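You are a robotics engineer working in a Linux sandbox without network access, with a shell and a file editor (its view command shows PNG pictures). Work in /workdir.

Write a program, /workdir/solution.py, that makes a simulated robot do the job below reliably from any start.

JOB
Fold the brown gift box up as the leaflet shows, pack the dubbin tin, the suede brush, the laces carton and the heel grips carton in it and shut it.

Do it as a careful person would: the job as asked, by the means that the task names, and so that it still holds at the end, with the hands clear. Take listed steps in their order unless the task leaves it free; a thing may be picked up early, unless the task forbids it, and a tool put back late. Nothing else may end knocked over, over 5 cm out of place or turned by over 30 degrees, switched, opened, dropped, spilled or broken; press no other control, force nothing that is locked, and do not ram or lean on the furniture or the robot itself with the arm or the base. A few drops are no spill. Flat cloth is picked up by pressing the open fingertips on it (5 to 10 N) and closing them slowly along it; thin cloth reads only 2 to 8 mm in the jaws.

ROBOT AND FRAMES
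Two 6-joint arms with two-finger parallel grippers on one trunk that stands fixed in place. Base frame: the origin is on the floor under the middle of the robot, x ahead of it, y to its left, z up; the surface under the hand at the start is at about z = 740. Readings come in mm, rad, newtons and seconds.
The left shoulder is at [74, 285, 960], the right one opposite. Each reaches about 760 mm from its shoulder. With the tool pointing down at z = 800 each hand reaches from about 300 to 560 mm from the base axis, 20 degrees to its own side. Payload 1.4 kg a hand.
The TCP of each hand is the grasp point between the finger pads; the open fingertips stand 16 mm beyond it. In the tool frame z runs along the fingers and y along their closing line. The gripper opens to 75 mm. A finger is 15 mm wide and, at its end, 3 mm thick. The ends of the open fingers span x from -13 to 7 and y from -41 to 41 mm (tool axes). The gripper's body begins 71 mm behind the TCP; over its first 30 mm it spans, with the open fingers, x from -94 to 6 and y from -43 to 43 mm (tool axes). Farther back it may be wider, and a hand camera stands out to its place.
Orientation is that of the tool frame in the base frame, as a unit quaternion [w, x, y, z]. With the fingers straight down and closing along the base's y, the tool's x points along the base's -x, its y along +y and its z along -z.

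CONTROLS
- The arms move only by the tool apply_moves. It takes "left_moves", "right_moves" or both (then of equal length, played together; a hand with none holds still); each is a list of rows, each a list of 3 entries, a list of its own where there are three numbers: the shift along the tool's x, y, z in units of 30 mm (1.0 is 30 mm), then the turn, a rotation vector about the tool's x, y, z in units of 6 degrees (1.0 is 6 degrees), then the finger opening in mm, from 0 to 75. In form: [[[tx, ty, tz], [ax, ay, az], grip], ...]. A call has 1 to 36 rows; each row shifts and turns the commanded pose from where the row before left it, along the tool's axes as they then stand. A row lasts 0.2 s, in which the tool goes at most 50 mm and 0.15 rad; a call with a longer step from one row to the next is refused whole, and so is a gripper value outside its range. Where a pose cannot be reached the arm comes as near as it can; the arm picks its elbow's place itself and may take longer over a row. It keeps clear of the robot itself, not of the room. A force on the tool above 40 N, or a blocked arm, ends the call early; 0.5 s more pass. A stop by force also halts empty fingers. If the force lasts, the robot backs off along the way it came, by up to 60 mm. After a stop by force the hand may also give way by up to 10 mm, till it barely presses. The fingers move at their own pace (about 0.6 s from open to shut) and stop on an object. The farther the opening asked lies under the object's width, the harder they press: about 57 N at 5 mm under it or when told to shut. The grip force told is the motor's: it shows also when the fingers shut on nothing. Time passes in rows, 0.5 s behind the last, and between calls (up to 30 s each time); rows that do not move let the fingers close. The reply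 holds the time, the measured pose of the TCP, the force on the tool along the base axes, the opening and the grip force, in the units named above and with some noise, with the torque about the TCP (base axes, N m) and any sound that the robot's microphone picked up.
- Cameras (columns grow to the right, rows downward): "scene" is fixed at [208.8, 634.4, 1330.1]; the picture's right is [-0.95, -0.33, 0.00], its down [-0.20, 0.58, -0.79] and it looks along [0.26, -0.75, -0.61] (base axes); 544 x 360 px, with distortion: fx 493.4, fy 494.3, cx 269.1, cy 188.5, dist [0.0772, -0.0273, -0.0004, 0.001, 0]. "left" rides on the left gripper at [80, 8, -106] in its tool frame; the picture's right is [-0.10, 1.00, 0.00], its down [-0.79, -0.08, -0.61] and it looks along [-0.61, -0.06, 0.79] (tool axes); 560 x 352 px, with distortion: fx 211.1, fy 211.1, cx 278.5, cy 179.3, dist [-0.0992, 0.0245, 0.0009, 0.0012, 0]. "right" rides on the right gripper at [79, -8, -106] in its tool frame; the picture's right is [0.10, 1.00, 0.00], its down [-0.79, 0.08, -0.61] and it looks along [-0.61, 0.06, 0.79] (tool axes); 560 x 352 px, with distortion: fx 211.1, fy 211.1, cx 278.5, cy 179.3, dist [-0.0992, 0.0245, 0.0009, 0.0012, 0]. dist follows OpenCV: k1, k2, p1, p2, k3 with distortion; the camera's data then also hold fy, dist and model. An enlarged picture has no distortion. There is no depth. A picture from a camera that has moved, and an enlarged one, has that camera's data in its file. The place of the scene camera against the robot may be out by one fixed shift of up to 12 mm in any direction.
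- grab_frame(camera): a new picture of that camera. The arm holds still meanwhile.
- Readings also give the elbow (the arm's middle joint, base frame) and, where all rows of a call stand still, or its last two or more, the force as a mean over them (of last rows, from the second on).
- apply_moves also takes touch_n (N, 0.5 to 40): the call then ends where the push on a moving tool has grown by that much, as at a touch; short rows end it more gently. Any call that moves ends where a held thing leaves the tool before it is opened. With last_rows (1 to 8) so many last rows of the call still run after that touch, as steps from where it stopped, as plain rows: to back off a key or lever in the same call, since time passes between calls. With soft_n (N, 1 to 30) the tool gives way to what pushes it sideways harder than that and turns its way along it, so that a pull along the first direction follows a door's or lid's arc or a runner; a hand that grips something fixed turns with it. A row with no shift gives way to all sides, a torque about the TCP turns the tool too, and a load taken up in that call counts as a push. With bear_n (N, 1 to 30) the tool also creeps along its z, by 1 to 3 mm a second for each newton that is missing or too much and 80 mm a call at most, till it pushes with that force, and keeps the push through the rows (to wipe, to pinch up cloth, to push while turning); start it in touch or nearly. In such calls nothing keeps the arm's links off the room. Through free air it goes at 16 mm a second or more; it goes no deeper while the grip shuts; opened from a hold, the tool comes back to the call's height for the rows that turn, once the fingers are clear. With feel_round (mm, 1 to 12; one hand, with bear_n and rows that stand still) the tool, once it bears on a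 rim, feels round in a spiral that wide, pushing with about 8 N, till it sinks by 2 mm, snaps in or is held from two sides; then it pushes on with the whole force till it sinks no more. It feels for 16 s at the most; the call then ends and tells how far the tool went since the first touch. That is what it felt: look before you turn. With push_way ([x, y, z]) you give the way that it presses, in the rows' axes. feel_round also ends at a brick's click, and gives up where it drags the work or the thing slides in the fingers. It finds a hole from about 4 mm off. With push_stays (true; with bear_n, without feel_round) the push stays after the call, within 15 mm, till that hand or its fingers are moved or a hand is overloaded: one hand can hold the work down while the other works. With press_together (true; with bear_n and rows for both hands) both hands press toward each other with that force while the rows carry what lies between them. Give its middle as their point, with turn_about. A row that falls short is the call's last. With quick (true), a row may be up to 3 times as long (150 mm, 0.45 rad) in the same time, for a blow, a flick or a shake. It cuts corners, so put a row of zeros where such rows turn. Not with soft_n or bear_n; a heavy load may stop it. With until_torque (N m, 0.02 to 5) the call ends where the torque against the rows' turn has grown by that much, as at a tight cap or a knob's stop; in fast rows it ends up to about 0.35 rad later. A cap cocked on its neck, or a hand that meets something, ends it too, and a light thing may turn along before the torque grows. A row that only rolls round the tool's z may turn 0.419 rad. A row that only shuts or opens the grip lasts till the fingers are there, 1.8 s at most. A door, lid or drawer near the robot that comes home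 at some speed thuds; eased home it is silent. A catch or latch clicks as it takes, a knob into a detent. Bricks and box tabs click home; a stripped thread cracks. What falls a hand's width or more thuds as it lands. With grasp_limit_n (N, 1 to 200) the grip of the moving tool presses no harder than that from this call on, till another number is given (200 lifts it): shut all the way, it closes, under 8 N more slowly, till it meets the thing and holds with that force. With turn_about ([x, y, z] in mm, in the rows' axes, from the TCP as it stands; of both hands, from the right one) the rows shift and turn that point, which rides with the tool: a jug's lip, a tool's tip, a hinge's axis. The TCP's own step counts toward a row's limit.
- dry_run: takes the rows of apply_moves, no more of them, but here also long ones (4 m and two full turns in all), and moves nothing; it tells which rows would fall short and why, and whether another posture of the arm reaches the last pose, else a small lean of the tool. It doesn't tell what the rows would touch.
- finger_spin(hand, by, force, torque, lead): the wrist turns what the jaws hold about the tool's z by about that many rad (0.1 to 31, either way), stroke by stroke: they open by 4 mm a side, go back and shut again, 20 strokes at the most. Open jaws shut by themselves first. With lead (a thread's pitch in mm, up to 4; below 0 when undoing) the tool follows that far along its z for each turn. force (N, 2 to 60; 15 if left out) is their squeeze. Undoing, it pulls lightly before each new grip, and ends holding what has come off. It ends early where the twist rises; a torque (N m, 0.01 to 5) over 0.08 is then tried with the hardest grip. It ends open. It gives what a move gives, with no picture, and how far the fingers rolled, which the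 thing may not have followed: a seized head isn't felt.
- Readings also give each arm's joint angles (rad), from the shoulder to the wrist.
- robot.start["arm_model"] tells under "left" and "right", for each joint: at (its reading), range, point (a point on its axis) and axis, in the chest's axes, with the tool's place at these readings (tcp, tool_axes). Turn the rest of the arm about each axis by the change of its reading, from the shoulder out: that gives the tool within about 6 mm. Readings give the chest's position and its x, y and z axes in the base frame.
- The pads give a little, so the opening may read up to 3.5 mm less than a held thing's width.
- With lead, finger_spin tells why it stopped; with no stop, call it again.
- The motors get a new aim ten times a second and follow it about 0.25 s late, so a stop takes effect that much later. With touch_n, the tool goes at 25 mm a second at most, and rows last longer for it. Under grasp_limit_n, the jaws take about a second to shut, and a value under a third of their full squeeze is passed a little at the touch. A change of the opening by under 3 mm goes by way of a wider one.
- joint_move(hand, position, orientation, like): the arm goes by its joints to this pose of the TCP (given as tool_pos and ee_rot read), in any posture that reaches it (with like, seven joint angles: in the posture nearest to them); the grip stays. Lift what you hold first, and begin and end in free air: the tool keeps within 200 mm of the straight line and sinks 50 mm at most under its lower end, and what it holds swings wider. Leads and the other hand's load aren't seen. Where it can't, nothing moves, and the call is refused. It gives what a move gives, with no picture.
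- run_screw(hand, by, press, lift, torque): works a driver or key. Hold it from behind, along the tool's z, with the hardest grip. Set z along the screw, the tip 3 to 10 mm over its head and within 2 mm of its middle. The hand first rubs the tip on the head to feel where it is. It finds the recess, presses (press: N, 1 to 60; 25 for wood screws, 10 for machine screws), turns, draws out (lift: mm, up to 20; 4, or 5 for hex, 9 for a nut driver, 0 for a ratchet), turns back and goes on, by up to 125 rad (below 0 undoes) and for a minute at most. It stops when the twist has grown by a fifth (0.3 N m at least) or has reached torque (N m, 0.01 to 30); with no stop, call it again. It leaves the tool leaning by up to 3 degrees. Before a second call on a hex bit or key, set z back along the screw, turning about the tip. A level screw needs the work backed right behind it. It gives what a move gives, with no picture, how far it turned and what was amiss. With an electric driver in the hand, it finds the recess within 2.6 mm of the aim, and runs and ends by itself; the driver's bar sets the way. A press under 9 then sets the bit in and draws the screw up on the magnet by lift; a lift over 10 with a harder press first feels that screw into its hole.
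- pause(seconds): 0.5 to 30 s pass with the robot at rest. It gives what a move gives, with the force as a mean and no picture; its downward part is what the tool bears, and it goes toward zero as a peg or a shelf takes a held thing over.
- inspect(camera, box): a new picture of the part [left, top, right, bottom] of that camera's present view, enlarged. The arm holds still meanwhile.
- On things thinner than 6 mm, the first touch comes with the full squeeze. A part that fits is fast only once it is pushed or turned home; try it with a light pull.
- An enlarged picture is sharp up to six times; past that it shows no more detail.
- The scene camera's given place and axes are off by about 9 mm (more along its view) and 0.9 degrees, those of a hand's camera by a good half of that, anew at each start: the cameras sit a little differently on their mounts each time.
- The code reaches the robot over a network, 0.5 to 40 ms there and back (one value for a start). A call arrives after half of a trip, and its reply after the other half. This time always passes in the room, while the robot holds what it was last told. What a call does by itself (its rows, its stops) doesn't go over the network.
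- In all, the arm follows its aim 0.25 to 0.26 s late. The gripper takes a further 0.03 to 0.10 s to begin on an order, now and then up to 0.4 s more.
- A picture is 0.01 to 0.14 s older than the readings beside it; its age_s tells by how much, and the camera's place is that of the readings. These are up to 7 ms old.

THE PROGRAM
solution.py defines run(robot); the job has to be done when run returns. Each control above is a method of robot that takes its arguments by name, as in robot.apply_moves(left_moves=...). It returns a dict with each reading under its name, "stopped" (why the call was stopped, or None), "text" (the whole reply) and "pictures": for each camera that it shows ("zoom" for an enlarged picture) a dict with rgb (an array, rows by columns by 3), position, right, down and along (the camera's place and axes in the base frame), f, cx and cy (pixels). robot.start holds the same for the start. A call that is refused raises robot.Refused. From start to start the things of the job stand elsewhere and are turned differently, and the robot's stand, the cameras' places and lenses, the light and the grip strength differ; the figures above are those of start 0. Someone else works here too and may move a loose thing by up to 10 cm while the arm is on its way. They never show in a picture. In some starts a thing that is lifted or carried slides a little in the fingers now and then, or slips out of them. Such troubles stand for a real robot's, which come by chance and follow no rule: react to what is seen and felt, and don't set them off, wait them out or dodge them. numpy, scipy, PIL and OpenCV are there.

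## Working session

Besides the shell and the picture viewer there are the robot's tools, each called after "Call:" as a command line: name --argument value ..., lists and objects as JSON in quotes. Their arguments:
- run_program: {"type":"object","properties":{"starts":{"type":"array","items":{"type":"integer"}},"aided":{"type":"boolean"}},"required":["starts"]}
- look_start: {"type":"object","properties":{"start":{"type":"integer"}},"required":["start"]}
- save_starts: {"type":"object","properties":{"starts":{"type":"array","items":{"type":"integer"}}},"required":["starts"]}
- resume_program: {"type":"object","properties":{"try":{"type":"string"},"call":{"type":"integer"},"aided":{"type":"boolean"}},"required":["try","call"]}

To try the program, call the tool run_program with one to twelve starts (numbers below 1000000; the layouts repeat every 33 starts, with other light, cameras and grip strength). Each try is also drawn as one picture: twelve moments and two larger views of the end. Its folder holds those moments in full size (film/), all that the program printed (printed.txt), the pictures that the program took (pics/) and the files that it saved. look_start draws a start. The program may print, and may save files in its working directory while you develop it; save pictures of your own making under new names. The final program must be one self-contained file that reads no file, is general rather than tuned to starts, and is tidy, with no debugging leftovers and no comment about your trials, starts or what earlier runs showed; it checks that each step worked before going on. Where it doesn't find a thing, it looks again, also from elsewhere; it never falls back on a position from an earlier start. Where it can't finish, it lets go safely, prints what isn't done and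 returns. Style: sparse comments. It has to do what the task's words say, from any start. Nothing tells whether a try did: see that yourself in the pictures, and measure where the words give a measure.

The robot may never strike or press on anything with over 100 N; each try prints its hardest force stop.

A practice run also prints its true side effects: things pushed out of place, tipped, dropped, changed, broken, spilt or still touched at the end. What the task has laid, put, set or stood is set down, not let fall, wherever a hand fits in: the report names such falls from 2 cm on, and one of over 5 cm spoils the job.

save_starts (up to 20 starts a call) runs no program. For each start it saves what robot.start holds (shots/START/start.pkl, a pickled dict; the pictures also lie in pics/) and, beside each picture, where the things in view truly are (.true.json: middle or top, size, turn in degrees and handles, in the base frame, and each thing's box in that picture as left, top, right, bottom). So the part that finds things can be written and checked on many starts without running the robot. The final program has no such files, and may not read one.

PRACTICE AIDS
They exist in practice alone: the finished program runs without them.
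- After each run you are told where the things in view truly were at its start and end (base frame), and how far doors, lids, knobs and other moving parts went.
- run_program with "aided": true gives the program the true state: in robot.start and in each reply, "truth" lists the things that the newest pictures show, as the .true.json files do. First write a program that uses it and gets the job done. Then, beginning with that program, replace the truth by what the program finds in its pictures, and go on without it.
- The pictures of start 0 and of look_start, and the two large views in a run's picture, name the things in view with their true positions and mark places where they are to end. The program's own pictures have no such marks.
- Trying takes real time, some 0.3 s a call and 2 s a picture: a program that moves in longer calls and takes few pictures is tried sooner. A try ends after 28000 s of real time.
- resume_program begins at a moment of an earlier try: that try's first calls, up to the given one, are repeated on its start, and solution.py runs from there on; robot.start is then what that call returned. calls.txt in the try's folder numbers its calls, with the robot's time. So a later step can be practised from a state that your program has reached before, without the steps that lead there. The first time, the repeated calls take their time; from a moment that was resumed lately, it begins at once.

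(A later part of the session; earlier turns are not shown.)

```bash
cd /workdir && cat src/kin.py src/model.py src/world.py src/plan.py
```

```text
import math
import re
from contextlib import suppress
from itertools import islice, product

import cv2
import numpy as np
from scipy import fft, ndimage
from scipy.optimize import least_squares
from scipy.spatial.distance import cdist
from scipy.spatial.transform import Rotation

# ---------------------------------------------------------------- geometry

EX, EY, EZ = np.eye(3)
DOWN = np.diag([-1.0, 1.0, -1.0])
HANDS = ("left", "right")
SIDE = {"left": 1, "right": -1}
OTHER = {"left": "right", "right": "left"}


def vec(*a):
    return np.array(a, float)


def unit(v):
    return np.asarray(v, float) / np.linalg.norm(v)


def rotv(v):
    return cv2.Rodrigues(np.asarray(v, float))[0]


def logr(R):
    return Rotation.from_matrix(R).as_rotvec()


def rot(axis, deg):
    return rotv(unit(axis) * math.radians(deg))


def pose(R=None, p=None):
    T = np.eye(4)
    if R is not None:
        T[:3, :3] = R
    if p is not None:
        T[:3, 3] = p
    return T


def inv(T):
    return pose(T[:3, :3].T, -T[:3, :3].T @ T[:3, 3])


def move_pts(T, P):
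    return np.asarray(P, float) @ T[:3, :3].T + T[:3, 3]


def about(point, axis, deg):
    R = rot(axis, deg)
    return pose(R, np.asarray(point, float) - R @ point)


def blend(A, B, t):
    return pose(A[:3, :3] @ rotv(t * logr(A[:3, :3].T @ B[:3, :3])), A[:3, 3] + t * (B[:3, 3] - A[:3, 3]))


def gap(A, B):
    return np.linalg.norm(A[:3, 3] - B[:3, 3]), math.degrees(np.linalg.norm(logr(A[:3, :3].T @ B[:3, :3])))


def wrap(deg):
    return (deg + 180) % 360 - 180


def heading(v):
    return math.degrees(math.atan2(v[1], v[0]))


# ---------------------------------------------------------------- arm model

LOW = vec(-2.583, -1.535, 0.035, -1.535, 0.035, -2.059)
HIGH = vec(2.583, 2.059, 3.054, 1.535, 3.106, 2.059)
UPPER, FORE, FORE_BEND = 264.0, math.hypot(245, 60), math.atan2(60, 245)


def arm_frames(hand, q):
    """Frames of the six links and of the tool; at home they all have the base's axes."""
    s = SIDE[hand]
    axes = (-s * EZ, EY, EY, EY, s * EX, s * EZ)
    steps = ((60, 300 * s, 960), (20, 0, 0), (0, 0, 264), (245, 0, 60), (0, 0, -74), (0, 0, 0))
    home = (0, 0, math.pi / 2, math.pi / 2, math.pi / 2, 0)
    T, out = np.eye(4), []
    for axis, step, a, a0 in zip(axes, steps, q, home):
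        T = T @ pose(rotv(axis * (a - a0)), step)
        out.append(T)
    return out + [T @ pose(DOWN, (-44, 0, -166.3))]


def joints_for(hand, T):
    """Joint angles for a tool pose, and the least room to a limit (rad; below 0 if out of reach)."""
    s = SIDE[hand]
    x, z = T[:3, 0], T[:3, 2]
    w = T[:3, 3] - 44 * x - 166.3 * z - vec(60, 300 * s, 960)
    yaw = math.atan2(w[1], w[0])
    out, n = vec(math.cos(yaw), math.sin(yaw), 0), vec(-math.sin(yaw), math.cos(yaw), 0)
    pitch = math.atan2(-z @ out, -z[2])
    r, h = w @ out - 20 + 74 * math.sin(pitch), w[2] + 74 * math.cos(pitch)
    c = (r * r + h * h - UPPER ** 2 - FORE ** 2) / (2 * UPPER * FORE)
    bend = math.acos(min(max(c, -1), 1))
    q2 = math.pi / 2 - math.atan2(h, r) - math.atan2(FORE * math.sin(bend), UPPER + FORE * math.cos(bend))
    q3 = bend + FORE_BEND
    lean = math.asin(min(max(z @ n, -1), 1))
    local = (rotv(EZ * yaw) @ rotv(EY * pitch) @ rotv(EX * lean)).T @ -x
    q = vec(-s * yaw, q2, q3, pitch - q2 - q3 + math.pi, math.pi / 2 + s * lean, s * math.atan2(local[1], local[0]))
    return q, min((q - LOW).min(), (HIGH - q).min(), (0.97 - c) * 3)


# ---------------------------------------------------------------- the box

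# Box frame: origin under the middle of the base, x toward the lid, y to the left, z up.
TABLE, CARD = 740.0, 3.0


def mirrored(half):
    return half + [(u, -v) for u, v in half[::-1]]


# name: parent, a point of the crease, its axis, outline on the flat blank
PANELS = {
    "base": (None, (0, 0), (0, 0), mirrored([(67.5, 101.5), (-67.5, 101.5)])),
    "front": ("base", (-67.5, 0), (0, 1), mirrored([(-67.5, 101.5), (-110.5, 101.5)])),
    "rim": ("front", (-110.5, 0), (0, 1), mirrored([(-110.5, 97.8), (-117.4, 97.5)])),
    "inner": ("rim", (-117.4, 0), (0, 1), mirrored([(-117.4, 97.5), (-156.4, 94.5), (-156.4, 72.5), (-159.4, 70.5),
                                                    (-159.4, 39.5), (-156.4, 37.2)])),
    "back": ("base", (67.5, 0), (0, -1), mirrored([(110.5, 100.2), (67.5, 100.2)])),
    "lid": ("back", (110.5, 0), (0, -1), mirrored([(235.5, 97), (110.5, 97)])),
    "flap": ("lid", (235.5, 0), (0, -1), mirrored([(269.5, 80.1), (235.5, 90.8)])),
}
for _s in (1, -1):
    for _name, _parent, _point, _axis, _outline in (
            ("side", "base", (0, 101.5), (_s, 0), [(64.2, 101.5), (64.2, 142.6), (-64.2, 142.6), (-64.2, 101.5)]),
            ("front ear", ("side", _s), (-64.2, 123), (0, 1),
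             [(-64.2, 103.5), (-64.2, 141.1), (-99.5, 141.1), (-118.7, 130.7), (-118.7, 103.5)]),
            ("back ear", ("side", _s), (64.2, 123), (0, -1),
             [(64.2, 103.5), (113.7, 103.5), (113.7, 130.6), (94.2, 141.1), (64.2, 141.1)]),
            ("wing", "lid", (173, 97), (_s, 0),
             [(228, 97), (214, 130.8), (154, 130.8), (140, 124), (130, 117.3), (122.6, 110.5), (118, 103.7),
              (116.3, 97)])):
        PANELS[_name, _s] = (_parent, (_point[0], _point[1] * _s), _axis, [(u, v * _s) for u, v in _outline][::_s])
SLOTS = [[(-57.7, 37.2 * s), (-57.7, 73.5 * s), (-62.5, 73.5 * s), (-62.5, 37.2 * s)] for s in (1, -1)]

# name: length, width, height; its place in the box and the way its length runs there
ITEMS = {
    "laces carton": ((75, 30, 18), (32, -44, 90)),
    "heel grips carton": ((62, 36, 18), (29, 40, 90)),
    "suede brush": ((90, 28, 26), (-25, 39, 90)),
    "dubbin tin": ((54, 54, 22), (-16, -52, 0)),
}


def lying(place, z=TABLE):
    return pose(rot(EZ, place[2]), (place[0], place[1], z))


class Item:
    """One of the things to pack: its size as it lies, and the pose of the middle of its underside."""

    def __init__(self, name, T=None, size=None):
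        self.name, self.T, self.size = name, T, vec(*(size or ITEMS[name][0]))
        self.round, self.bristles = name == "dubbin tin", name == "suede brush"
        self.bounds = np.array([(-0.5, -0.5, 0), (0.5, 0.5, 1)]) * self.size

    def sole(self):
        if self.round:
            return np.array([(*self.size[0] / 2 * vec(math.cos(a), math.sin(a)), 0) for a in np.arange(14) * math.pi / 7])
        return np.array([(x, y, 0) for x in np.linspace(-0.5, 0.5, 7) for y in (-0.5, 0.5)]) * self.size

    def alike(self, T):
        return [T @ pose(rot(EZ, turn)) for turn in range(0, 360, 30 if self.round else 180)]


def panel_pose(name, angles):
    """Takes points of the flat blank to where the folds (degrees) put that panel, in the box frame."""
    parent, point, axis, _ = PANELS[name]
    if parent is None:
        return np.eye(4)
    return panel_pose(parent, angles) @ about((*point, CARD / 2), (*axis, 0), angles.get(name, 0.0))


# ---------------------------------------------------------------- pictures

class View:
    def __init__(self, pic):
        self.rgb = pic["rgb"]
        u, _, vt = np.linalg.svd(np.array([pic["right"], pic["down"], pic["along"]], float).T)
        self.T = pose(u @ vt, pic["position"])
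        self.f = vec(pic["f"], pic.get("fy", pic["f"]))
        self.c = vec(pic["cx"], pic["cy"])
        self.dist = np.array(pic.get("dist", np.zeros(5)), float)
        self.size = vec(self.rgb.shape[1], self.rgb.shape[0])
        self.mask = self._tones = None

    def tones(self):
        """Log brightness, two log colour ratios, and the mask."""
        if self._tones is None:
            r, g, b = np.log(self.rgb.astype(np.float32) + 6).transpose(2, 0, 1)
            mask = np.zeros_like(r) if self.mask is None else self.mask.astype(np.float32)
            self._tones = np.dstack([0.4 * r + 0.45 * g + 0.15 * b, r - g, g - b, mask])
        return self._tones

    def pixels(self, P, T=None):
        T = self.T if T is None else T
        d = (np.asarray(P, float) - T[:3, 3]) @ T[:3, :3]
        z = np.maximum(d[..., 2], 1e-3)
        x, y = d[..., 0] / z, d[..., 1] / z
        k1, k2, p1, p2, _ = self.dist
        r2 = np.minimum(x * x + y * y, 4.0)
        k = 1 + k1 * r2 + k2 * r2 * r2
        return np.stack([x * k + 2 * p1 * x * y + p2 * (r2 + 2 * x * x),
                         y * k + p1 * (r2 + 2 * y * y) + 2 * p2 * x * y], -1) * self.f + self.c

    def rays(self, px):
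        d = (np.asarray(px, float) - self.c) / self.f
        x, y = d[..., 0], d[..., 1]
        k1, k2, p1, p2, _ = self.dist
        for _ in range(12 if k1 else 0):
            r2 = x * x + y * y
            k = 1 + k1 * r2 + k2 * r2 * r2
            x, y = ((d[..., 0] - 2 * p1 * x * y - p2 * (r2 + 2 * x * x)) / k,
                    (d[..., 1] - p1 * (r2 + 2 * y * y) - 2 * p2 * x * y) / k)
        return np.stack([x, y, np.ones_like(x)], -1) @ self.T[:3, :3].T

    def on_level(self, px, z):
        d = self.rays(px)
        return self.T[:3, 3] + d * ((z - self.T[2, 3]) / d[..., 2])[..., None]

    def inside(self, px, margin=0):
        return ((px > margin) & (px < self.size - 1 - margin)).all(-1)


# ---------------------------------------------------------------- what is known of the arms and the box

FOLDS = NAMES[1:]
JOINT_DOUBT = vec(1.2, 1.5, 2.0, 3.0, 2.5, 2.5)  # degrees, fixed for a start
PLAY_DOUBT = vec(0.45, 0.5, 0.6, 0.9, 0.7, 0.9)  # degrees, changes as a joint moves


class World:
    """A Kalman filter over the joints' errors, the box's place and its folds."""

    def __init__(self, rig, place):
        self.rig = rig
        self.mean = np.r_[np.zeros(24), place, np.zeros(len(FOLDS))]
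        self.cov = np.diag(np.r_[JOINT_DOUBT, PLAY_DOUBT, JOINT_DOUBT, PLAY_DOUBT, np.zeros(3 + len(FOLDS))] ** 2)

    @property
    def place(self):
        return self.mean[24:27].copy()

    @property
    def box(self):
        return lying(self.place)

    @property
    def angles(self):
        return dict(zip(FOLDS, self.mean[27:]))

    def loosen(self, shift, turn):
        self.cov[24:27, 24:27] += np.diag(vec(shift, shift, turn) ** 2)

    def moved_to(self, box_in_tool, tool):
        box = tool @ box_in_tool
        self.mean[24:27] = box[0, 3], box[1, 3], heading(box[:3, 0])
        self.loosen(9, 4)

    def expect(self, name, angle, doubt=0.0):
        k = 27 + FOLDS.index(name)
        self.mean[k], self.cov[k], self.cov[:, k] = angle, 0, 0
        self.cov[k, k] = doubt ** 2

    def age(self, hand):
        arm, k = self.rig.arm[hand], 6 + 12 * HANDS.index(hand)
        keep = np.ones(len(self.mean))
        keep[k:k + 6] = 0.97 * np.exp(-np.degrees(arm.travel) / 12)
        arm.travel = np.zeros(6)
        self.mean *= keep
        self.cov *= np.outer(keep, keep)
        self.cov[k:k + 6, k:k + 6] += np.diag(PLAY_DOUBT ** 2 * (1 - keep[k:k + 6] ** 2))

    def picture(self, hand, held=None):
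        arm = self.rig.arm[hand]
        reply = self.rig.robot.grab_frame(camera=hand)
        view = View(reply["pictures"][hand])
        if arm.mount is None or arm.mount_quality < 0.4 and arm.width > 70:
            mount, quality = camera_mount(view, inv(arm.read) @ view.T, arm.width)
            print("mount", hand, mount[:3, 3], round(quality, 2))  #dev
            if quality >= arm.mount_quality:
                arm.mount, arm.mount_quality = mount, quality
        view.mask = finger_mask(view, view.T @ inv(arm.mount), arm.width, held)
        self.reply = reply  #dev
        self.age(hand)
        return view

    def camera(self, hand):
        return self.rig.arm[hand].true() @ self.rig.arm[hand].mount

    def fitted(self, hand, view, mean, cov):
        """The fit of a hand's picture to that belief, and the belief after it."""
        arm, k = self.rig.arm[hand], 12 * HANDS.index(hand)
        free = [j for j in range(27, len(mean)) if cov[j, j] > 0.01]
        pick = np.eye(len(mean))
        A = np.r_[pick[k:k + 6] + pick[k + 6:k + 12], pick[24:27], pick[free]]
        S = A @ cov @ A.T
        L, known = np.linalg.cholesky(S), dict(zip(FOLDS, mean[27:]))

        def scene(z):
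            y = A @ mean + L @ z
            camera = arm_frames(hand, arm.q + np.radians(y[:6]))[-1] @ arm.mount
            return [inv(lying(y[6:9])) @ camera], {**known, **{FOLDS[j - 27]: a for j, a in zip(free, y[9:])}}

        fit = Fit([view], scene, np.full(len(S), 1.3))
        left = np.linalg.inv(np.eye(len(S)) + 0.5 * (fit.H - np.eye(len(S))) / 1.3 ** 2)
        gain = cov @ A.T @ np.linalg.inv(S)
        return fit, mean + gain @ L @ fit.x, cov - gain @ (S - L @ left @ L.T) @ gain.T

    def believe(self, mean, cov):
        self.mean, self.cov = mean, cov
        for i, h in enumerate(HANDS):
            self.rig.arm[h].set_offset(np.radians(mean[12 * i:12 * i + 6] + mean[12 * i + 6:12 * i + 12]))

    def take(self, hand, view):
        """Takes the picture into account if it shows the box about as believed."""
        fit, mean, cov = self.fitted(hand, view, self.mean, self.cov)
        self.fit = fit  #dev
        if fit.count < 25 or fit.quality < 0.33:
            return False
        self.believe(mean, cov)
        return True

    def try_place(self, views, place, doubt):
        """The belief after the pictures, with the box near that place: (merit, quality, mean, cov)."""
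        mean, cov, fits = self.mean.copy(), self.cov.copy(), []
        mean[24:27], cov[24:27], cov[:, 24:27] = place, 0, 0
        cov[24:27, 24:27] = np.diag(vec(doubt, doubt, 2.5) ** 2)
        for hand, view in views.items():
            fit, *after = self.fitted(hand, view, mean, cov)
            fits.append(fit)
            if fit.count >= 25 and fit.quality > 0.33:
                mean, cov = after
        quality = max((f.quality for f in fits if f.count >= 60), default=0)
        return sum((f.quality - 0.3) * f.count for f in fits), quality, mean, cov

    def search(self, views, places, doubt):
        """Looks for the box at these places, and at those that would look much like the best of them."""
        tried = [self.try_place(views, place, doubt) for place in places]
        x, y, turn = max(tried, key=lambda t: t[0])[2][24:27]
        twins = [(43, 0), (-43, 0)] + [(u, 180) for u in (-43, 0, 43, 110)] * bool(max(self.mean[27:]) < 20)
        tried += [self.try_place(views, (*move_pts(lying((x, y, turn)), u * EX)[:2], wrap(turn + more)), 10) for u, more in twins]
        _, quality, mean, cov = max(tried, key=lambda t: t[0])
        print("search", [(round(t[0]), round(t[1], 2)) for t in tried], mean[24:27])  #dev
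        if quality > 0.41:
            self.believe(mean, cov)
        return quality > 0.41


# ---------------------------------------------------------------- room to move

# Balls (x, y, z, radius) on a finger, on the tool, on the wrist and on the forearm.
FINGER = np.array([(x, thick / 2, z, thick / 2) for z, thick, slant, count in (
    (14.5, 3, -4, 2), (5, 5, -13, 2), (-5, 7, -21, 3), (-16, 10, -28, 3), (-27, 14, -35, 3), (-39, 19, -45, 4), (-54, 24, -60, 4))
                   for x in np.linspace(slant + thick / 2, 6 - thick / 2, count)])
ON_TOOL = np.array([(x, y, -82, 13) for x in (-84, -57, -30, -4) for y in (-38, 0, 38)]
                   + [(-44, 0, z, 32) for z in (-115, -140, -166)]
                   + [(10, 0, -120, 10), (35, 0, -120, 10), (60, 0, -120, 10), (88, 0, -116, 22)], float)
ON_WRIST = np.array([(45, 0, -74, 33), (75, 0, -74, 33), (0, 0, -37, 36), (0, 0, 0, 44)], float)
ON_FOREARM = np.array([(245 * t, 0, 60 * t, 38) for t in (0, 0.2, 0.4, 0.6, 0.8)], float)
RADII = np.r_[FINGER[:, 3], FINGER[:, 3], ON_TOOL[:, 3], ON_WRIST[:, 3], ON_FOREARM[:, 3]]
ON_FINGER = np.arange(len(RADII)) < 2 * len(FINGER)
ON_CAMERA = np.r_[np.zeros(2 * len(FINGER)), ON_TOOL[:, 0] > 0, np.zeros(len(ON_WRIST) + len(ON_FOREARM))] > 0
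BOUNDS = np.array([(*o.min(0), 0, *o.max(0), CARD) for o in OUTLINES]).reshape(-1, 2, 3)


def hull(hand, q, grip):
    frames = arm_frames(hand, q)
    finger = FINGER[:, :3] + (0, grip / 2, 0)
    return np.r_[move_pts(frames[-1], np.r_[finger, finger * (1, -1, 1), ON_TOOL[:, :3]]),
                 move_pts(frames[3], ON_WRIST[:, :3]), move_pts(frames[2], ON_FOREARM[:, :3])]


def hull_at(hand, step):
    return hull(hand, joints_for(hand, step.T)[0], step.grip)


def apart(A, B):
    """The least gap between any of the hulls A and the hull B."""
    return (cdist(np.reshape(A, (-1, 3)), B).reshape(-1, len(RADII), len(RADII)) - RADII[:, None] - RADII).min()


def from_trunk(P):
    return np.where(P[:, 2] < 1000, P[:, 0] - RADII - np.where(ON_CAMERA, 135, 172), 99).min()


class Room:
    """What stands in the way of an arm: card, blocks (pose, corners), the table and the trunk."""

    def __init__(self, box, angles, blocks):
        card = list(zip(box @ all_panel_poses(angles), BOUNDS))
        self.frames = np.array([inv(T) for T, _ in card + blocks])
        self.bounds = np.array([b for _, b in card + blocks], float)
        self.lying = [k for k, (T, b) in enumerate(card) if move_pts(T, b)[:, 2].max() < TABLE + 6]

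    def distances(self, P):
        local = P @ self.frames[:, :3, :3].transpose(0, 2, 1) + self.frames[:, None, :3, 3]
        out = np.maximum(self.bounds[:, None, 0] - local, local - self.bounds[:, None, 1])
        return np.linalg.norm(np.maximum(out, 0), axis=2) + np.minimum(out.max(2), 0)

    def clearance(self, P, touching=None):
        """With touching, a list of panels, the fingers may touch these and whatever lies on the table."""
        d = self.distances(P) - RADII
        level = P[:, 2] - TABLE - RADII
        if touching is not None:
            d[np.ix_(self.lying + [NAMES.index(n) for n in touching], ON_FINGER)], level[ON_FINGER] = 99, 99
        return min(d.min(), level.min(), from_trunk(P))


class Trial:
    """Steps tried out on the model: merit is above 0 if the arm can do them, and grows with the room to spare."""

    def __init__(self, arm, steps, room, touching, least=3):
        hand, joints = arm.hand, []
        self.merit = 10.0
        for step in steps:
            self.merit = min(self.merit, math.degrees(arm.room(step.T)) - 2)
            if self.merit <= 0:
                return
        for step in steps:
            q = joints_for(hand, step.T)[0]
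            turns, lead = strain(hand, q, step)
            aim = q + turns
            joints.append((q, aim, step.grip))
            self.merit = min(self.merit, math.degrees(np.minimum(aim - arm.offset - LOW, HIGH - aim + arm.offset).min()) - 1,
                             2 * (23 - math.degrees(abs(turns).max())), (150 - lead) / 4)
            if self.merit <= 0:
                return
        self.true = np.array([hull(hand, q, grip) for q, _, grip in joints])
        self.aimed = np.array([hull(hand, aim, grip) for _, aim, grip in joints])
        self.merit = min(self.merit, *(room.clearance(P, touching) - least for P in self.true), *map(from_trunk, self.aimed))

    def beside(self, other):
        """The same for these steps while the other arm stands at its first."""
        return min(apart(self.true, other.true[0]) - 12, apart(self.aimed, other.aimed[0]) - 24,
                   apart(self.aimed, other.true[0]) - 4)


def raised(hand, T, lift):
    """That much higher, and drawn in toward the shoulder if it has to be."""
    inward = unit((vec(60, 300 * SIDE[hand], 0) - T[:3, 3]) * (1, 1, 0))
    for back in range(0, 80, 10):
        out = pose(p=lift * EZ + back * inward) @ T
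        if joints_for(hand, out)[1] > 0.03:
            break
    return out


def by_joints(hand, a, b, degrees=5.0):
    qa, qb = joints_for(hand, a.T)[0], joints_for(hand, b.T)[0]
    n = math.ceil(max(np.degrees(abs(qb - qa) / (0.8, 1, 1, 1.4, 1.4, 1.6)).max() / degrees, 1))
    return [Step(arm_frames(hand, qa + (qb - qa) * (i + 1) / n)[-1], b.grip, at=b.at) for i in range(n - 1)] + [b]


def detours(hand, a, b):
    """Steps to pass on the way from a to b: the plainest first, then ever wilder ones."""
    def lifted(step, up):
        return [Step(raised(hand, step.T, up), b.grip)] if up else []

    for up, down in ((0, 0), (40, 0), (0, 40), (40, 40), (80, 40), (40, 80), (80, 80), (120, 120), (160, 160)):
        yield lifted(a, up) + lifted(b, down)
    rng = np.random.default_rng(0)
    qa, qb = joints_for(hand, a.T)[0], joints_for(hand, b.T)[0]
    for k in range(500):
        wild = min(0.3 + k / 200, 1)
        vias = [pose(p=wild * rng.uniform((-110, -110, 0), (110, 110, 220))) @ arm_frames(hand, qa + t * (qb - qa))[-1]
                for t in np.sort(np.clip(rng.uniform(-0.4, 1.4, 2), 0, 1))]
        yield lifted(a, rng.choice((0, 25, 60))) + [Step(raised(hand, T, 0), b.grip) for T in vias] + lifted(b, rng.choice((0, 25, 60)))


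def rest_step(hand):
    return Step(pose(DOWN, (270, 290 * SIDE[hand], 900)), 75)
```

```bash
cd /workdir && cat src/fit.py src/search.py
```

```text
# ---------------------------------------------------------------- fitting the card to pictures

def in_polygon(pts, poly):
    x, y = pts[..., 0, None], pts[..., 1, None]
    a, b = poly, np.roll(poly, -1, 0)
    cross = (a[:, 1] > y) != (b[:, 1] > y)
    at = a[:, 0] + (y - a[:, 1]) * (b[:, 0] - a[:, 0]) / np.where(a[:, 1] == b[:, 1], 1, b[:, 1] - a[:, 1])
    return (cross & (x < at)).sum(-1) % 2 == 1


NAMES = list(PANELS)
OUTLINES = [np.array(PANELS[n][3], float) for n in NAMES]


def card_marks(step=9.0):
    """Points along the cuts and creases: place, outward direction, panel, and the crease's panel or -1."""
    marks = []
    for k, outline in [*enumerate(OUTLINES), *((0, np.array(s)) for s in SLOTS)]:
        hole = len(outline) == 4 and k == 0 and abs(outline[0, 0]) < 60
        for a, b in zip(outline, np.roll(outline, -1, 0)):
            length = np.linalg.norm(b - a)
            if length < 7:
                continue
            out = vec(b[1] - a[1], a[0] - b[0]) / length
            if in_polygon((a + b) / 2 + 0.3 * out, outline) != hole:
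                out = -out
            n = max(1, round((length - 3) / step))
            for t in (np.arange(n) + 0.5) / n:
                p = a + (b - a) * (1.5 + t * (length - 3)) / length
                beyond = [j for j, o in enumerate(OUTLINES) if j != k and in_polygon(p + 0.5 * out, o)]
                if not beyond:
                    marks.append((*p, *out, k, -1))
                elif PANELS[NAMES[beyond[0]]][0] == NAMES[k]:
                    marks.append((*p, *out, k, beyond[0]))
    return np.array(marks)


MARKS = card_marks()


def all_panel_poses(angles):
    out = {}
    for name, (parent, point, axis, _) in PANELS.items():
        out[name] = np.eye(4) if parent is None else out[parent] @ about(
            (*point, CARD / 2), (*axis, 0), angles.get(name, 0.0))
    return np.array([out[n] for n in NAMES])


def finger_mask(view, tool, width, held=None):
    """Where the hand's own fingers and body, and the corners of what it holds, stand in its picture."""
    mask = np.zeros(view.rgb.shape[:2], np.uint8)
    parts = [[(x, y, z) for x in (8, -95) for y in (-50, 50) for z in (-68, -80)]]
    for s in (1, -1):
        parts.append([(x, s * (width / 2 + y), z) for z, xs, ys in (
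            (18, (-8, 7), (-2, 5)), (-25, (-45, 8), (-2, 14)), (-72, (-95, 8), (-2, 28))) for x in xs for y in ys])
    for part in parts + ([] if held is None else [held]):
        px = view.pixels(move_pts(tool, part))
        cv2.fillConvexPoly(mask, cv2.convexHull(np.clip(px, -5e3, 5e3).astype(np.int32)), 1)
    return cv2.dilate(mask, np.ones((5, 5), np.uint8))


class Sight:
    """The marks of the card as one picture should show them, and how well it shows them at each sideways shift."""

    SUB = 2

    def __init__(self, view, camera, angles, reach, panels=None):
        frames = all_panel_poses(angles)
        eye = camera[:3, 3]
        m = MARKS if panels is None else MARKS[np.isin(MARKS[:, 4], [NAMES.index(n) for n in panels])]
        k, child, out = m[:, 4].astype(int), m[:, 5].astype(int), np.c_[m[:, 2:4], 0 * m[:, 0]]
        local_eye = np.einsum("nji,nj->ni", frames[:, :3, :3], eye - frames[:, :3, 3])
        local = np.c_[m[:, :2], np.full(len(m), CARD / 2)]
        to_eye = local_eye[k] - local
        to_eye /= np.linalg.norm(to_eye, axis=1)[:, None]
        facing, above = (to_eye * out).sum(1), to_eye[:, 2]
        bent = np.radians([angles.get(n, 0.0) for n in NAMES])[child] * (child >= 0)
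        corner = abs(bent) > 0.45
        crease, face = (child >= 0) & ~corner, (child < 0) & (facing > 0.12)
        beyond = above * np.cos(bent) - facing * np.sin(bent)
        inward = np.c_[-np.sin(bent / 2), np.cos(bent / 2)] * np.sign(bent)[:, None]
        grazing = np.c_[above, -facing] / (np.hypot(above, facing) + 1e-9)[:, None]
        grazing *= -np.sign((grazing * inward).sum(1))[:, None]
        hollow = (above * bent > 0) & (beyond * bent > 0)
        off = np.where(hollow[:, None], inward / np.maximum(np.cos(bent / 2), 0.4)[:, None],
                       np.where((above * beyond > 0)[:, None], -inward, grazing))
        off = np.where(corner[:, None], off, np.c_[0 * above, np.sign(above) * ~face])
        local = np.c_[local + CARD / 2 * (off[:, :1] * out + off[:, 1:] * EZ), np.ones(len(m))]
        P = np.einsum("nij,nj->ni", frames[k], local)[:, :3]
        keep = ~crease | (above > 0.15)
        for j, F in enumerate(frames):
            q, e = (P - F[:3, 3]) @ F[:3, :3], local_eye[j]
            with np.errstate(divide="ignore", invalid="ignore"):
                t = (CARD / 2 - q[:, 2]) / (e[2] - q[:, 2])
            hit = (t > 0) & (t < 1) & (k != j) & (child != j) & (abs(q[:, 2] - CARD / 2) > 1.7)
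            if hit.any():
                keep[hit] &= ~in_polygon((q[hit] + t[hit, None] * (e - q[hit]))[:, :2], OUTLINES[j])

        def shifted(d):
            return view.pixels(P + np.einsum("nij,nj->ni", frames[k][:, :3, :3], d), camera) - px

        px = view.pixels(P, camera)
        along = shifted(np.c_[-m[:, 3], m[:, 2], 0 * k] * 0.1) * 10
        scale = np.linalg.norm(along, axis=1) + 1e-9
        normal = along[:, ::-1] * (1, -1) / scale[:, None]
        wide = abs((shifted(np.where(crease[:, None], out * 4.5, EZ * CARD)) * normal).sum(1))
        keep &= view.inside(px, 4) & ((P - eye) @ camera[:3, 2] > 25) & (scale > 0.12)
        keep &= (~crease | (wide > 1.0))
        if view.mask is not None:
            at = np.clip(px, 0, view.size - 1).astype(int)
            keep &= view.mask[at[:, 1], at[:, 0]] == 0
        self.view, self.reach = view, reach
        self.k, self.local, self.px, self.normal = k[keep], local[keep], px[keep], normal[keep]
        self.crease, self.face, self.corner = crease[keep], face[keep], corner[keep]
        self.score = self.scores(along[keep], wide[keep]) if keep.any() and reach else np.zeros((0, 2 * reach * self.SUB + 1))

    def scores(self, along, wide):
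        view, sub, pad = self.view, self.SUB, 14
        s = np.arange(-(self.reach + pad) * sub, (self.reach + pad) * sub + 1) / sub
        length = np.clip(4 * np.linalg.norm(along, axis=1), 3, 9)
        t = np.linspace(-1, 1, 7)[None, :, None] * (along * (length / np.linalg.norm(along, axis=1))[:, None])[:, None]
        grid = (self.px[:, None, None] + t[:, :, None] + s[:, None] * self.normal[:, None, None]).astype(np.float32)
        grid = grid.reshape(-1, len(s), 2)
        strip = cv2.remap(view.tones(), grid, None, cv2.INTER_LINEAR, borderValue=(0, 0, 0, 1))
        strip = strip.reshape(len(self.px), 7, len(s), 4).mean(1)
        total = np.cumsum(strip, 1)
        rows, mid = np.arange(len(strip))[:, None], np.arange(pad * sub, len(s) - pad * sub)[None]

        def mean(lo, hi):
            lo, hi = (np.round(np.broadcast_to(x, len(strip)) * sub).astype(int)[:, None] for x in (lo, hi))
            return (total[rows, mid + hi] - total[rows, mid + lo - 1]) / (hi - lo + 1)[..., None]

        half = np.clip(wide / 2, 0.5, 7)
        core = np.maximum(half - 0.5, 0.5) * np.where(self.crease, 0.7, 1)
        near, far = half + 0.8, half + np.where(self.crease, 1.8 + 0.7 * half, 2.3)
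        middle, left, right = mean(-core, core), mean(-far, -near), mean(near, far)
        dl, dr = left[..., 0] - middle[..., 0], right[..., 0] - middle[..., 0]
        dark = np.maximum(0.75 * np.minimum(dl, dr) + 0.25 * np.minimum(np.maximum(dl, dr), 3 * np.minimum(dl, dr)), 0)

        def jump(at):
            slope = (mean(at + 3, at + 5) - mean(at + 0.5, at + 2.5) + mean(at - 2.5, at - 0.5) - mean(at - 5, at - 3)) / 2
            return np.linalg.norm((mean(at + 0.5, at + 2) - mean(at - 2, at - 0.5) - slope)[..., :3] * (1, 1.5, 1.5), axis=-1)

        r = dark / np.where(self.crease, 0.03, np.clip(0.04 * wide, 0.04, 0.2))[:, None]
        borders = (jump(-half) + jump(half)) / 0.2
        r = np.where(self.face[:, None], np.maximum(r, borders), np.where(self.crease[:, None], r, jump(0) / 0.05))
        score = r * r / (1 + r * r) * (0.8 + 0.2 * r / np.maximum(ndimage.maximum_filter1d(r, 13, 1), 1e-6)) ** 3
        return (score * (np.maximum(left[..., 3], right[..., 3]) < 0.05)).astype(np.float32)

    def shifts(self, camera, angles):
        P = np.einsum("nij,nj->ni", all_panel_poses(angles)[self.k], self.local)[:, :3]
        return ((self.view.pixels(P, camera) - self.px) * self.normal).sum(1)


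def carried_by(name):
    """The panel and those that hang on it."""
    return [name, *(n for child in NAMES if PANELS[child][0] == name for n in carried_by(child))]


def scan_fold(view, camera, angles, name, low, high):
    """How well the picture shows the panel at each angle: the angles, and a value for each."""
    tried = np.arange(low, high + 1, 1.5 if name in ("back", "lid") else 3)
    values = []
    for a in tried:
        score = Sight(view, camera, {**angles, name: a}, 6, carried_by(name)).score
        near = score[:, 8:17] * np.exp(-0.5 * (np.arange(-4, 5) / 3.5) ** 2)
        values.append((near.max(1, initial=0) - 0.5 * score.mean(1) - 0.25).sum())
    return tried, np.array(values)


def climb(score, J, prior_at, x, widths):
    """Moves x (in units of its prior spread) so that the shifts J x sit on peaks of the score rows."""
    s = (np.arange(score.shape[1]) - score.shape[1] // 2) / Sight.SUB
    for width in widths:
        for _ in range(3):
            w = score * np.exp(-0.5 * ((s - (J @ x)[:, None]) / width) ** 2)
            mass = w.sum(1) + 1e-9
            target = w @ s / mass
            weight = np.minimum(mass / (Sight.SUB * min(width, 1.5) * 1.5), 1) ** 2 / (0.5 + width) ** 2
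            H = (J.T * weight) @ J + np.eye(len(x))
            x = np.linalg.solve(H, (J.T * weight) @ target + prior_at)
    return x, H


def score_at(score, shifts):
    at = np.clip(np.round(shifts * Sight.SUB).astype(int) + score.shape[1] // 2, 0, score.shape[1] - 1)
    return score[np.arange(len(score)), at]


class Fit:
    """Finds the parameters for which scene(x) = (camera poses in the box frame, folds) matches the pictures."""

    def __init__(self, views, scene, spread, panels=None, tries=6000):
        spread = np.array(spread, float)
        rng = np.random.default_rng(0)
        x = np.zeros(len(spread))
        for stage, reach in enumerate((None, 8, 5)):
            cameras, angles = scene(x * spread)
            if reach is None:
                probe = [Sight(v, c, angles, 1, panels) for v, c in zip(views, cameras)]
                swing = np.linalg.norm(self.slopes(probe, scene, x, spread), axis=1)
                reach = int(np.clip(2.8 * np.percentile(swing, 80), 6, 45)) if len(swing) else 6
            sights = [Sight(v, c, angles, reach, panels) for v, c in zip(views, cameras)]
            score = np.concatenate([s.score for s in sights])
            J = self.slopes(sights, scene, x, spread)
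            if len(score) < 4:
                self.x, self.H, self.count, self.quality, self.sights = x * spread, np.eye(len(x)), 0, 0.0, []
                self.sigma = spread
                return
            score -= 0.7 * score.mean(1, keepdims=True)
            peaks = np.maximum(score, 0)
            if stage == 0:
                step = self.search(score, peaks, J, rng, tries, reach)
            else:
                step, H = climb(peaks, J, -x, np.zeros(len(x)), (2.5, 1.5, 1) if stage == 1 else (1.2, 0.8))
            x = x + step
        self.x, self.H, self.sights = x * spread, H, sights
        self.sigma = np.sqrt(np.diag(np.linalg.inv(H))) * spread
        self.hits = score_at(ndimage.maximum_filter1d(peaks, 3, 1), J @ step)
        self.k = np.concatenate([s.k for s in sights])
        self.count, self.quality = len(self.hits), float(self.hits.mean())

    @staticmethod
    def slopes(sights, scene, x, spread):
        columns = []
        for d in np.eye(len(x)) * 0.02:
            cameras, angles = scene((x + d) * spread)
            columns.append(np.concatenate([s.shifts(c, angles) for s, c in zip(sights, cameras)]) / 0.02)
        return np.array(columns).T

    @staticmethod
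    def search(score, peaks, J, rng, tries, reach):
        n = J.shape[1]
        X, value = rng.normal(size=(tries, n)) * 1.1, None
        for blur, noise in ((reach / 9, 0.35), (reach / 14, 0.18), (reach / 22, 0.08), (reach / 30, 0)):
            soft = ndimage.gaussian_filter1d(score, max(blur, 0.7) * Sight.SUB, axis=1) * max(blur / 1.2, 1)
            value = score_at(soft, X @ J.T).sum(1) - 0.25 * (X * X).sum(1)
            X = X[np.argsort(-value)[:60]]
            if noise:
                X = np.concatenate([X, np.repeat(X, tries // 120, 0) + noise * rng.normal(size=(tries // 120 * 60, n))])
        ends = [climb(peaks, J, np.zeros(n), x, (3, 2, 1.2))[0] for x in X[:48:6]]
        return max(ends, key=lambda x: score_at(score, J @ x).sum() - 0.25 * x @ x)


# Outline of a finger: (z, x) of the slanted edge of its inner face, (z, thickness) of its straight edge.
FINGER_SLANT = np.array([(-32, -38.9), (-24, -33.4), (-16, -28.2), (-8, -23.2), (0, -18), (6, -12.9), (10, -9.3),
                         (13, -6.7)])
FINGER_BACK = np.array([(-54, 24.2), (-46, 22.3), (-38, 19), (-30, 15.6), (-22, 12.3), (-14, 9), (-6, 6.8), (0, 5.7),
                        (6, 4.7), (10, 3.9)])


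def camera_mount(view, mount, width):
    """The camera's true pose on the tool, from the outline of the fingers in its picture, and how well it fits."""
    marks = []
    for s in (1, -1):
        marks += [((x, s * width / 2, z), (d, 0, 1), -EX)
                  for (z, x), d in zip(FINGER_SLANT, np.gradient(*FINGER_SLANT.T[::-1]))]
        marks += [((6, s * (width / 2 + y), z), (0, s * d, 1), s * EY)
                  for (z, y), d in zip(FINGER_BACK, np.gradient(*FINGER_BACK.T[::-1]))]
        marks.append(((6, s * (width / 2 + 1.3), 16), EY, EX))
    P, along, outward = np.array(marks).transpose(1, 0, 2)

    def camera(x):
        return mount @ pose(rotv(np.radians(x[:3] * 0.5)), x[3:] * (4, 4, 7))

    x = np.zeros(6)
    for reach in (40, 6):
        px = view.pixels(P, camera(x))
        t = view.pixels(P + 0.1 * along, camera(x)) - px
        t /= np.linalg.norm(t, axis=1)[:, None]
        n = t[:, ::-1] * (1, -1)
        n *= np.sign(((view.pixels(P + 0.1 * outward, camera(x)) - px) * n).sum(1))[:, None]
        s = np.arange(-2 * reach - 4, 2 * reach + 5) / 2
        grid = px[:, None, None] + vec(-1.2, 0, 1.2)[:, None, None] * t[:, None, None] + s[:, None] * n[:, None, None]
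        strip = cv2.remap(view.tones(), grid.reshape(-1, len(s), 2).astype(np.float32), None, cv2.INTER_LINEAR)
        strip = strip.reshape(len(P), 3, len(s), 4).mean(1)
        light = np.exp(strip[..., 0])
        warm = light * (0.5 + strip[..., 1] + strip[..., 2])
        r = np.maximum(2 * (warm[:, 6:-2] - warm[:, 2:-6]) / (light[:, 8:] + light[:, :-8]), 0)
        score = r / (r + 0.3) * (r / np.maximum(ndimage.maximum_filter1d(r, 9, 1), 1e-6)) ** 4
        J = np.array([((view.pixels(P, camera(x + d)) - px) * n).sum(1) / 0.02 for d in np.eye(6) * 0.02]).T
        score, J = np.tile(score, (5, 1)), np.tile(J, (5, 1))
        if reach > 6:
            step = Fit.search(score - 0.7 * score.mean(1, keepdims=True), 2 * score, J, np.random.default_rng(0), 6000,
                              reach)
        else:
            step = climb(2 * score, J, -x, np.zeros(6), (2, 1.2, 0.8))[0]
        x = x + step
    return camera(x), float(score_at(score, J @ step).mean())


# ---------------------------------------------------------------- searching pictures

class Plane:
    """A picture as it would look from above at one level, in a square round a point."""

    def __init__(self, view, camera, z, centre, half, cell):
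        self.view, self.camera, self.z, self.cell = view, camera, z, cell
        self.n = fft.next_fast_len(int(2 * half / cell))
        self.origin = np.asarray(centre[:2], float) - self.n * cell / 2
        fine = (np.indices((2 * self.n, 2 * self.n)).transpose(1, 2, 0) / 2 - 0.25) * cell + self.origin
        points = np.dstack([fine, np.full(fine.shape[:2], z)])
        px = np.where(((points - camera[:3, 3]) @ camera[:3, 2] > 20)[..., None], view.pixels(points, camera), -9)
        tones = cv2.remap(view.tones(), px.astype(np.float32), None, cv2.INTER_LINEAR, borderValue=(0, 0, 0, 1))
        seen = cv2.erode((tones[..., 3] < 0.01).astype(np.uint8), np.ones((7, 7), np.uint8))
        light = cv2.GaussianBlur(tones[..., :3], (0, 0), 0.8) * np.float32([1, 1.2, 1.2])
        slope = cv2.Sobel(light, -1, 0, 1) + 1j * cv2.Sobel(light, -1, 1, 0)
        power = (abs(slope) ** 2).sum(2)
        field = seen * (slope * slope).sum(2) / (power + 6 * np.median(power[seen > 0] if seen.any() else power) + 1e-6)
        self.tones, field = (a.reshape(self.n, 2, self.n, 2, -1).mean((1, 3)) for a in (tones, field))
        near, far = (ndimage.gaussian_filter(field[..., 0], s) for s in (0.9, 4))
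        self.edges = fft.fft2((near - far).astype(np.complex64))
        self.seen = self.tones[..., 3] < 0.01
        self.tint = self.tones[..., :3] - (np.median(self.tones[self.seen, :3], 0) if self.seen.any() else 0)
        self.dark = fft.fft2(np.clip(-0.35 - self.tint[..., 0], 0, 0.6) / 0.6 * self.seen)

    def points(self):
        cells = np.indices((self.n, self.n)).transpose(1, 2, 0) * self.cell + self.origin
        return np.dstack([cells, np.full(cells.shape[:2], self.z)])

    def summed(self, spectrum, offsets, weights):
        pattern = np.zeros((self.n, self.n), np.complex64)
        np.add.at(pattern, tuple(np.round(offsets[:, :2] / self.cell).astype(int).T % self.n), weights)
        return fft.ifft2(spectrum * fft.fft2(pattern).conj()).real

    def match(self, offsets, normals):
        """For each cell, how well edges with these normals lie at these offsets from it."""
        return self.summed(self.edges, offsets, (normals[:, :2] @ (1, 1j)) ** 2)

    def peaks(self, values, turns, centre, radius, count, spacing):
        """The best places (value, x, y, turn) within the radius of the centre, from a map for each turn."""
        cells = self.points()[..., :2]
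        values, found = np.where(np.linalg.norm(cells - centre[:2], axis=2) < radius, values, -9e9), []
        for _ in range(count):
            k, i, j = np.unravel_index(values.argmax(), values.shape)
            found.append((values[k, i, j], *cells[i, j], turns[k]))
            r = int(spacing / self.cell)
            values[abs(wrap(turns - turns[k])) < 25, max(i - r, 0):i + r + 1, max(j - r, 0):j + r + 1] = -9e9
        return found


def search_box(view, camera, angles, centre, radius, turns):
    """Likely places of the box, the best first."""
    plane, maps = Plane(view, camera, TABLE + 2, centre, radius + 200, 3.0), []
    down = View({"rgb": view.rgb[:1, :1], "right": EY, "down": EX, "along": -EZ, "position": camera[:3, 3], "f": 200, "cx": 9e3, "cy": 9e3})
    down.size = vec(18e3, 18e3)
    for turn in turns:
        sight = Sight(down, inv(lying((*centre[:2], turn))) @ down.T, angles, 0)
        maps.append(plane.match(down.on_level(sight.px, plane.z)[:, :2] - centre[:2], sight.normal[:, ::-1]))
    return plane.peaks(np.array(maps), turns, centre, radius, 4, 25)


def search_wall(view, camera):
    """The y at which the wood of the bench ends on the right, in a list if it is plain to see."""
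    plane = Plane(view, camera, TABLE, (430, -490), 130, 2.5)
    warm = np.ma.median(np.ma.array(plane.tones[..., 1] + plane.tones[..., 2], mask=~plane.seen), 0).filled(np.nan)
    steps = np.nan_to_num(np.convolve(warm, [1] * 6 + [0] + [-1] * 6, "same") / 6)[12:-12]
    y = plane.origin[1] + plane.cell * (12 + steps.argmax())
    print("   wall step", round(y), round(float(steps.max()), 2))  #dev
    return [y] if steps.max() > 0.08 else []


# An item's top against the table round it, with the spread: log brightness, log red/green, log green/blue.
TINTS = {
    "laces carton": ((-0.25, 0.38, -0.14), (0.45, 0.17, 0.1)),
    "heel grips carton": ((-0.35, -0.48, -0.11), (0.4, 0.14, 0.08)),
    "suede brush": ((-0.03, 0.05, 0.12), (0.24, 0.05, 0.09)),
    "dubbin tin": ((-0.5, 0.24, 0.03), (0.42, 0.2, 0.22)),
}


def likeness(item, tint):
    mean, spread = TINTS[item.name]
    return 1 / (1 + ((((tint - mean) / spread) ** 2).sum(-1) / 6) ** 2)


def item_map(item, T, plane):
    """For each cell of the plane, how well it shows the item there, as seen when it lies at T."""
    half, eye = item.size / 2, plane.camera[:3, 3]
    if item.round:
        out = np.array([(math.cos(a), math.sin(a), 0) for a in np.arange(56) * math.pi / 28])
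        rim = out * half[0]
    else:
        rim, out = np.array([(s * half[k] * e + t * (EX + EY - e), s * e) for k, e in enumerate((EX, EY)) for s in (1, -1)
                             for t in np.linspace(-1, 1, int(half[1 - k] / 1.5)) * (half[1 - k] - 3)]).transpose(1, 0, 2)
    rim, out = move_pts(T, rim), out @ T[:3, :3].T

    def seen(P, z):
        return eye + (P + z * EZ - eye) * (plane.z - eye[2]) / (T[2, 3] + z - eye[2]) - T[:3, 3]

    rim -= out * (item.bristles or item.round)
    top, foot = seen(rim, item.size[2] - 2.5 * item.bristles), seen(rim, 0)
    side, across = ((foot - top) * out).sum(1) > 2.5, out @ T[:3, 1]
    parts = [plane.match(np.r_[top[k], foot[k & side]], np.r_[out[k], out[k & side]]) / (k.sum() + (k & side).sum())
             for k in (across > 0.6, across < -0.6, abs(across) <= 0.6)]
    value = 1 / np.mean([1 / (np.maximum(p, 0) + 0.04) for p in parts], 0) - 0.04
    if item.bristles:
        band = ((top + 2 * foot) / 3)[((foot - top) * out).sum(1) > np.where(abs(across) > 0.6, 6, 18)]
        dark = plane.summed(plane.dark, np.r_[band, top - 7 * out], np.r_[np.full(len(band), 1 / (len(band) + 3)), np.full(len(top), -2 / len(top))])
        value *= np.maximum(1 - 0.5 * len(band) / (len(band) + 3) + 1.3 * dark, 0)
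    return value


def fit_item(view, camera, item, place):
    """How well the picture shows the item near that place, and where."""
    plane = Plane(view, camera, TABLE + item.size[2], place, 90, 1.8)
    turns = place[2] + (vec(0) if item.round else np.arange(-8, 9, 2))
    maps = np.array([item_map(item, lying((*place[:2], turn)), plane) for turn in turns])
    value, *place = plane.peaks(maps, turns, vec(*place), 14, 1, 0)[0]
    local = abs(move_pts(inv(lying(place)), plane.points())[..., :2])
    beyond = np.linalg.norm(local, axis=2) - item.size[0] / 2 if item.round else (local - item.size[:2] / 2).max(2)
    inner, ring = (plane.tint[part & plane.seen] for part in (beyond < -5, abs(beyond - 25) < 12))
    if len(inner) < 0.6 * (beyond < -5).sum() or len(ring) < 200:
        return 0.0, vec(*place)
    table = np.median(ring[ring[:, 0] >= np.percentile(ring[:, 0], 30)], 0)
    return value * likeness(item, np.median(inner, 0) - table), vec(*place)


def search_item(view, camera, item, low, high):
    """Likely places of the item between two corners of the table, as (value, place), the best first."""
    turns, found = vec(0) if item.round else np.arange(0, 180, 7.5), []
    for centre in product(*(np.linspace(a, b, 2 * math.ceil((b - a) / 130) + 1)[1::2] for a, b in zip(low, high))):
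        d = vec(*centre, TABLE) - camera[:3, 3]
        if -d[2] < 0.5 * np.linalg.norm(d) or d @ camera[:3, 2] < 20 or not view.inside(view.pixels(d + camera[:3, 3], camera), -60):
            continue
        plane = Plane(view, camera, TABLE + item.size[2], centre, 160, 2.5)
        like = 0.3 + cv2.blur(likeness(item, cv2.blur(plane.tint, (5, 5))) * plane.seen, (5, 5))
        maps = np.array([item_map(item, lying((*centre, turn)), plane) * like for turn in turns])
        found += plane.peaks(maps, turns, vec(*centre), 94, 2, 20)
    found = [fit_item(view, camera, item, p[1:]) for p in sorted(found, reverse=True)[:6]]
    return sorted(found, key=lambda f: -f[0])
```

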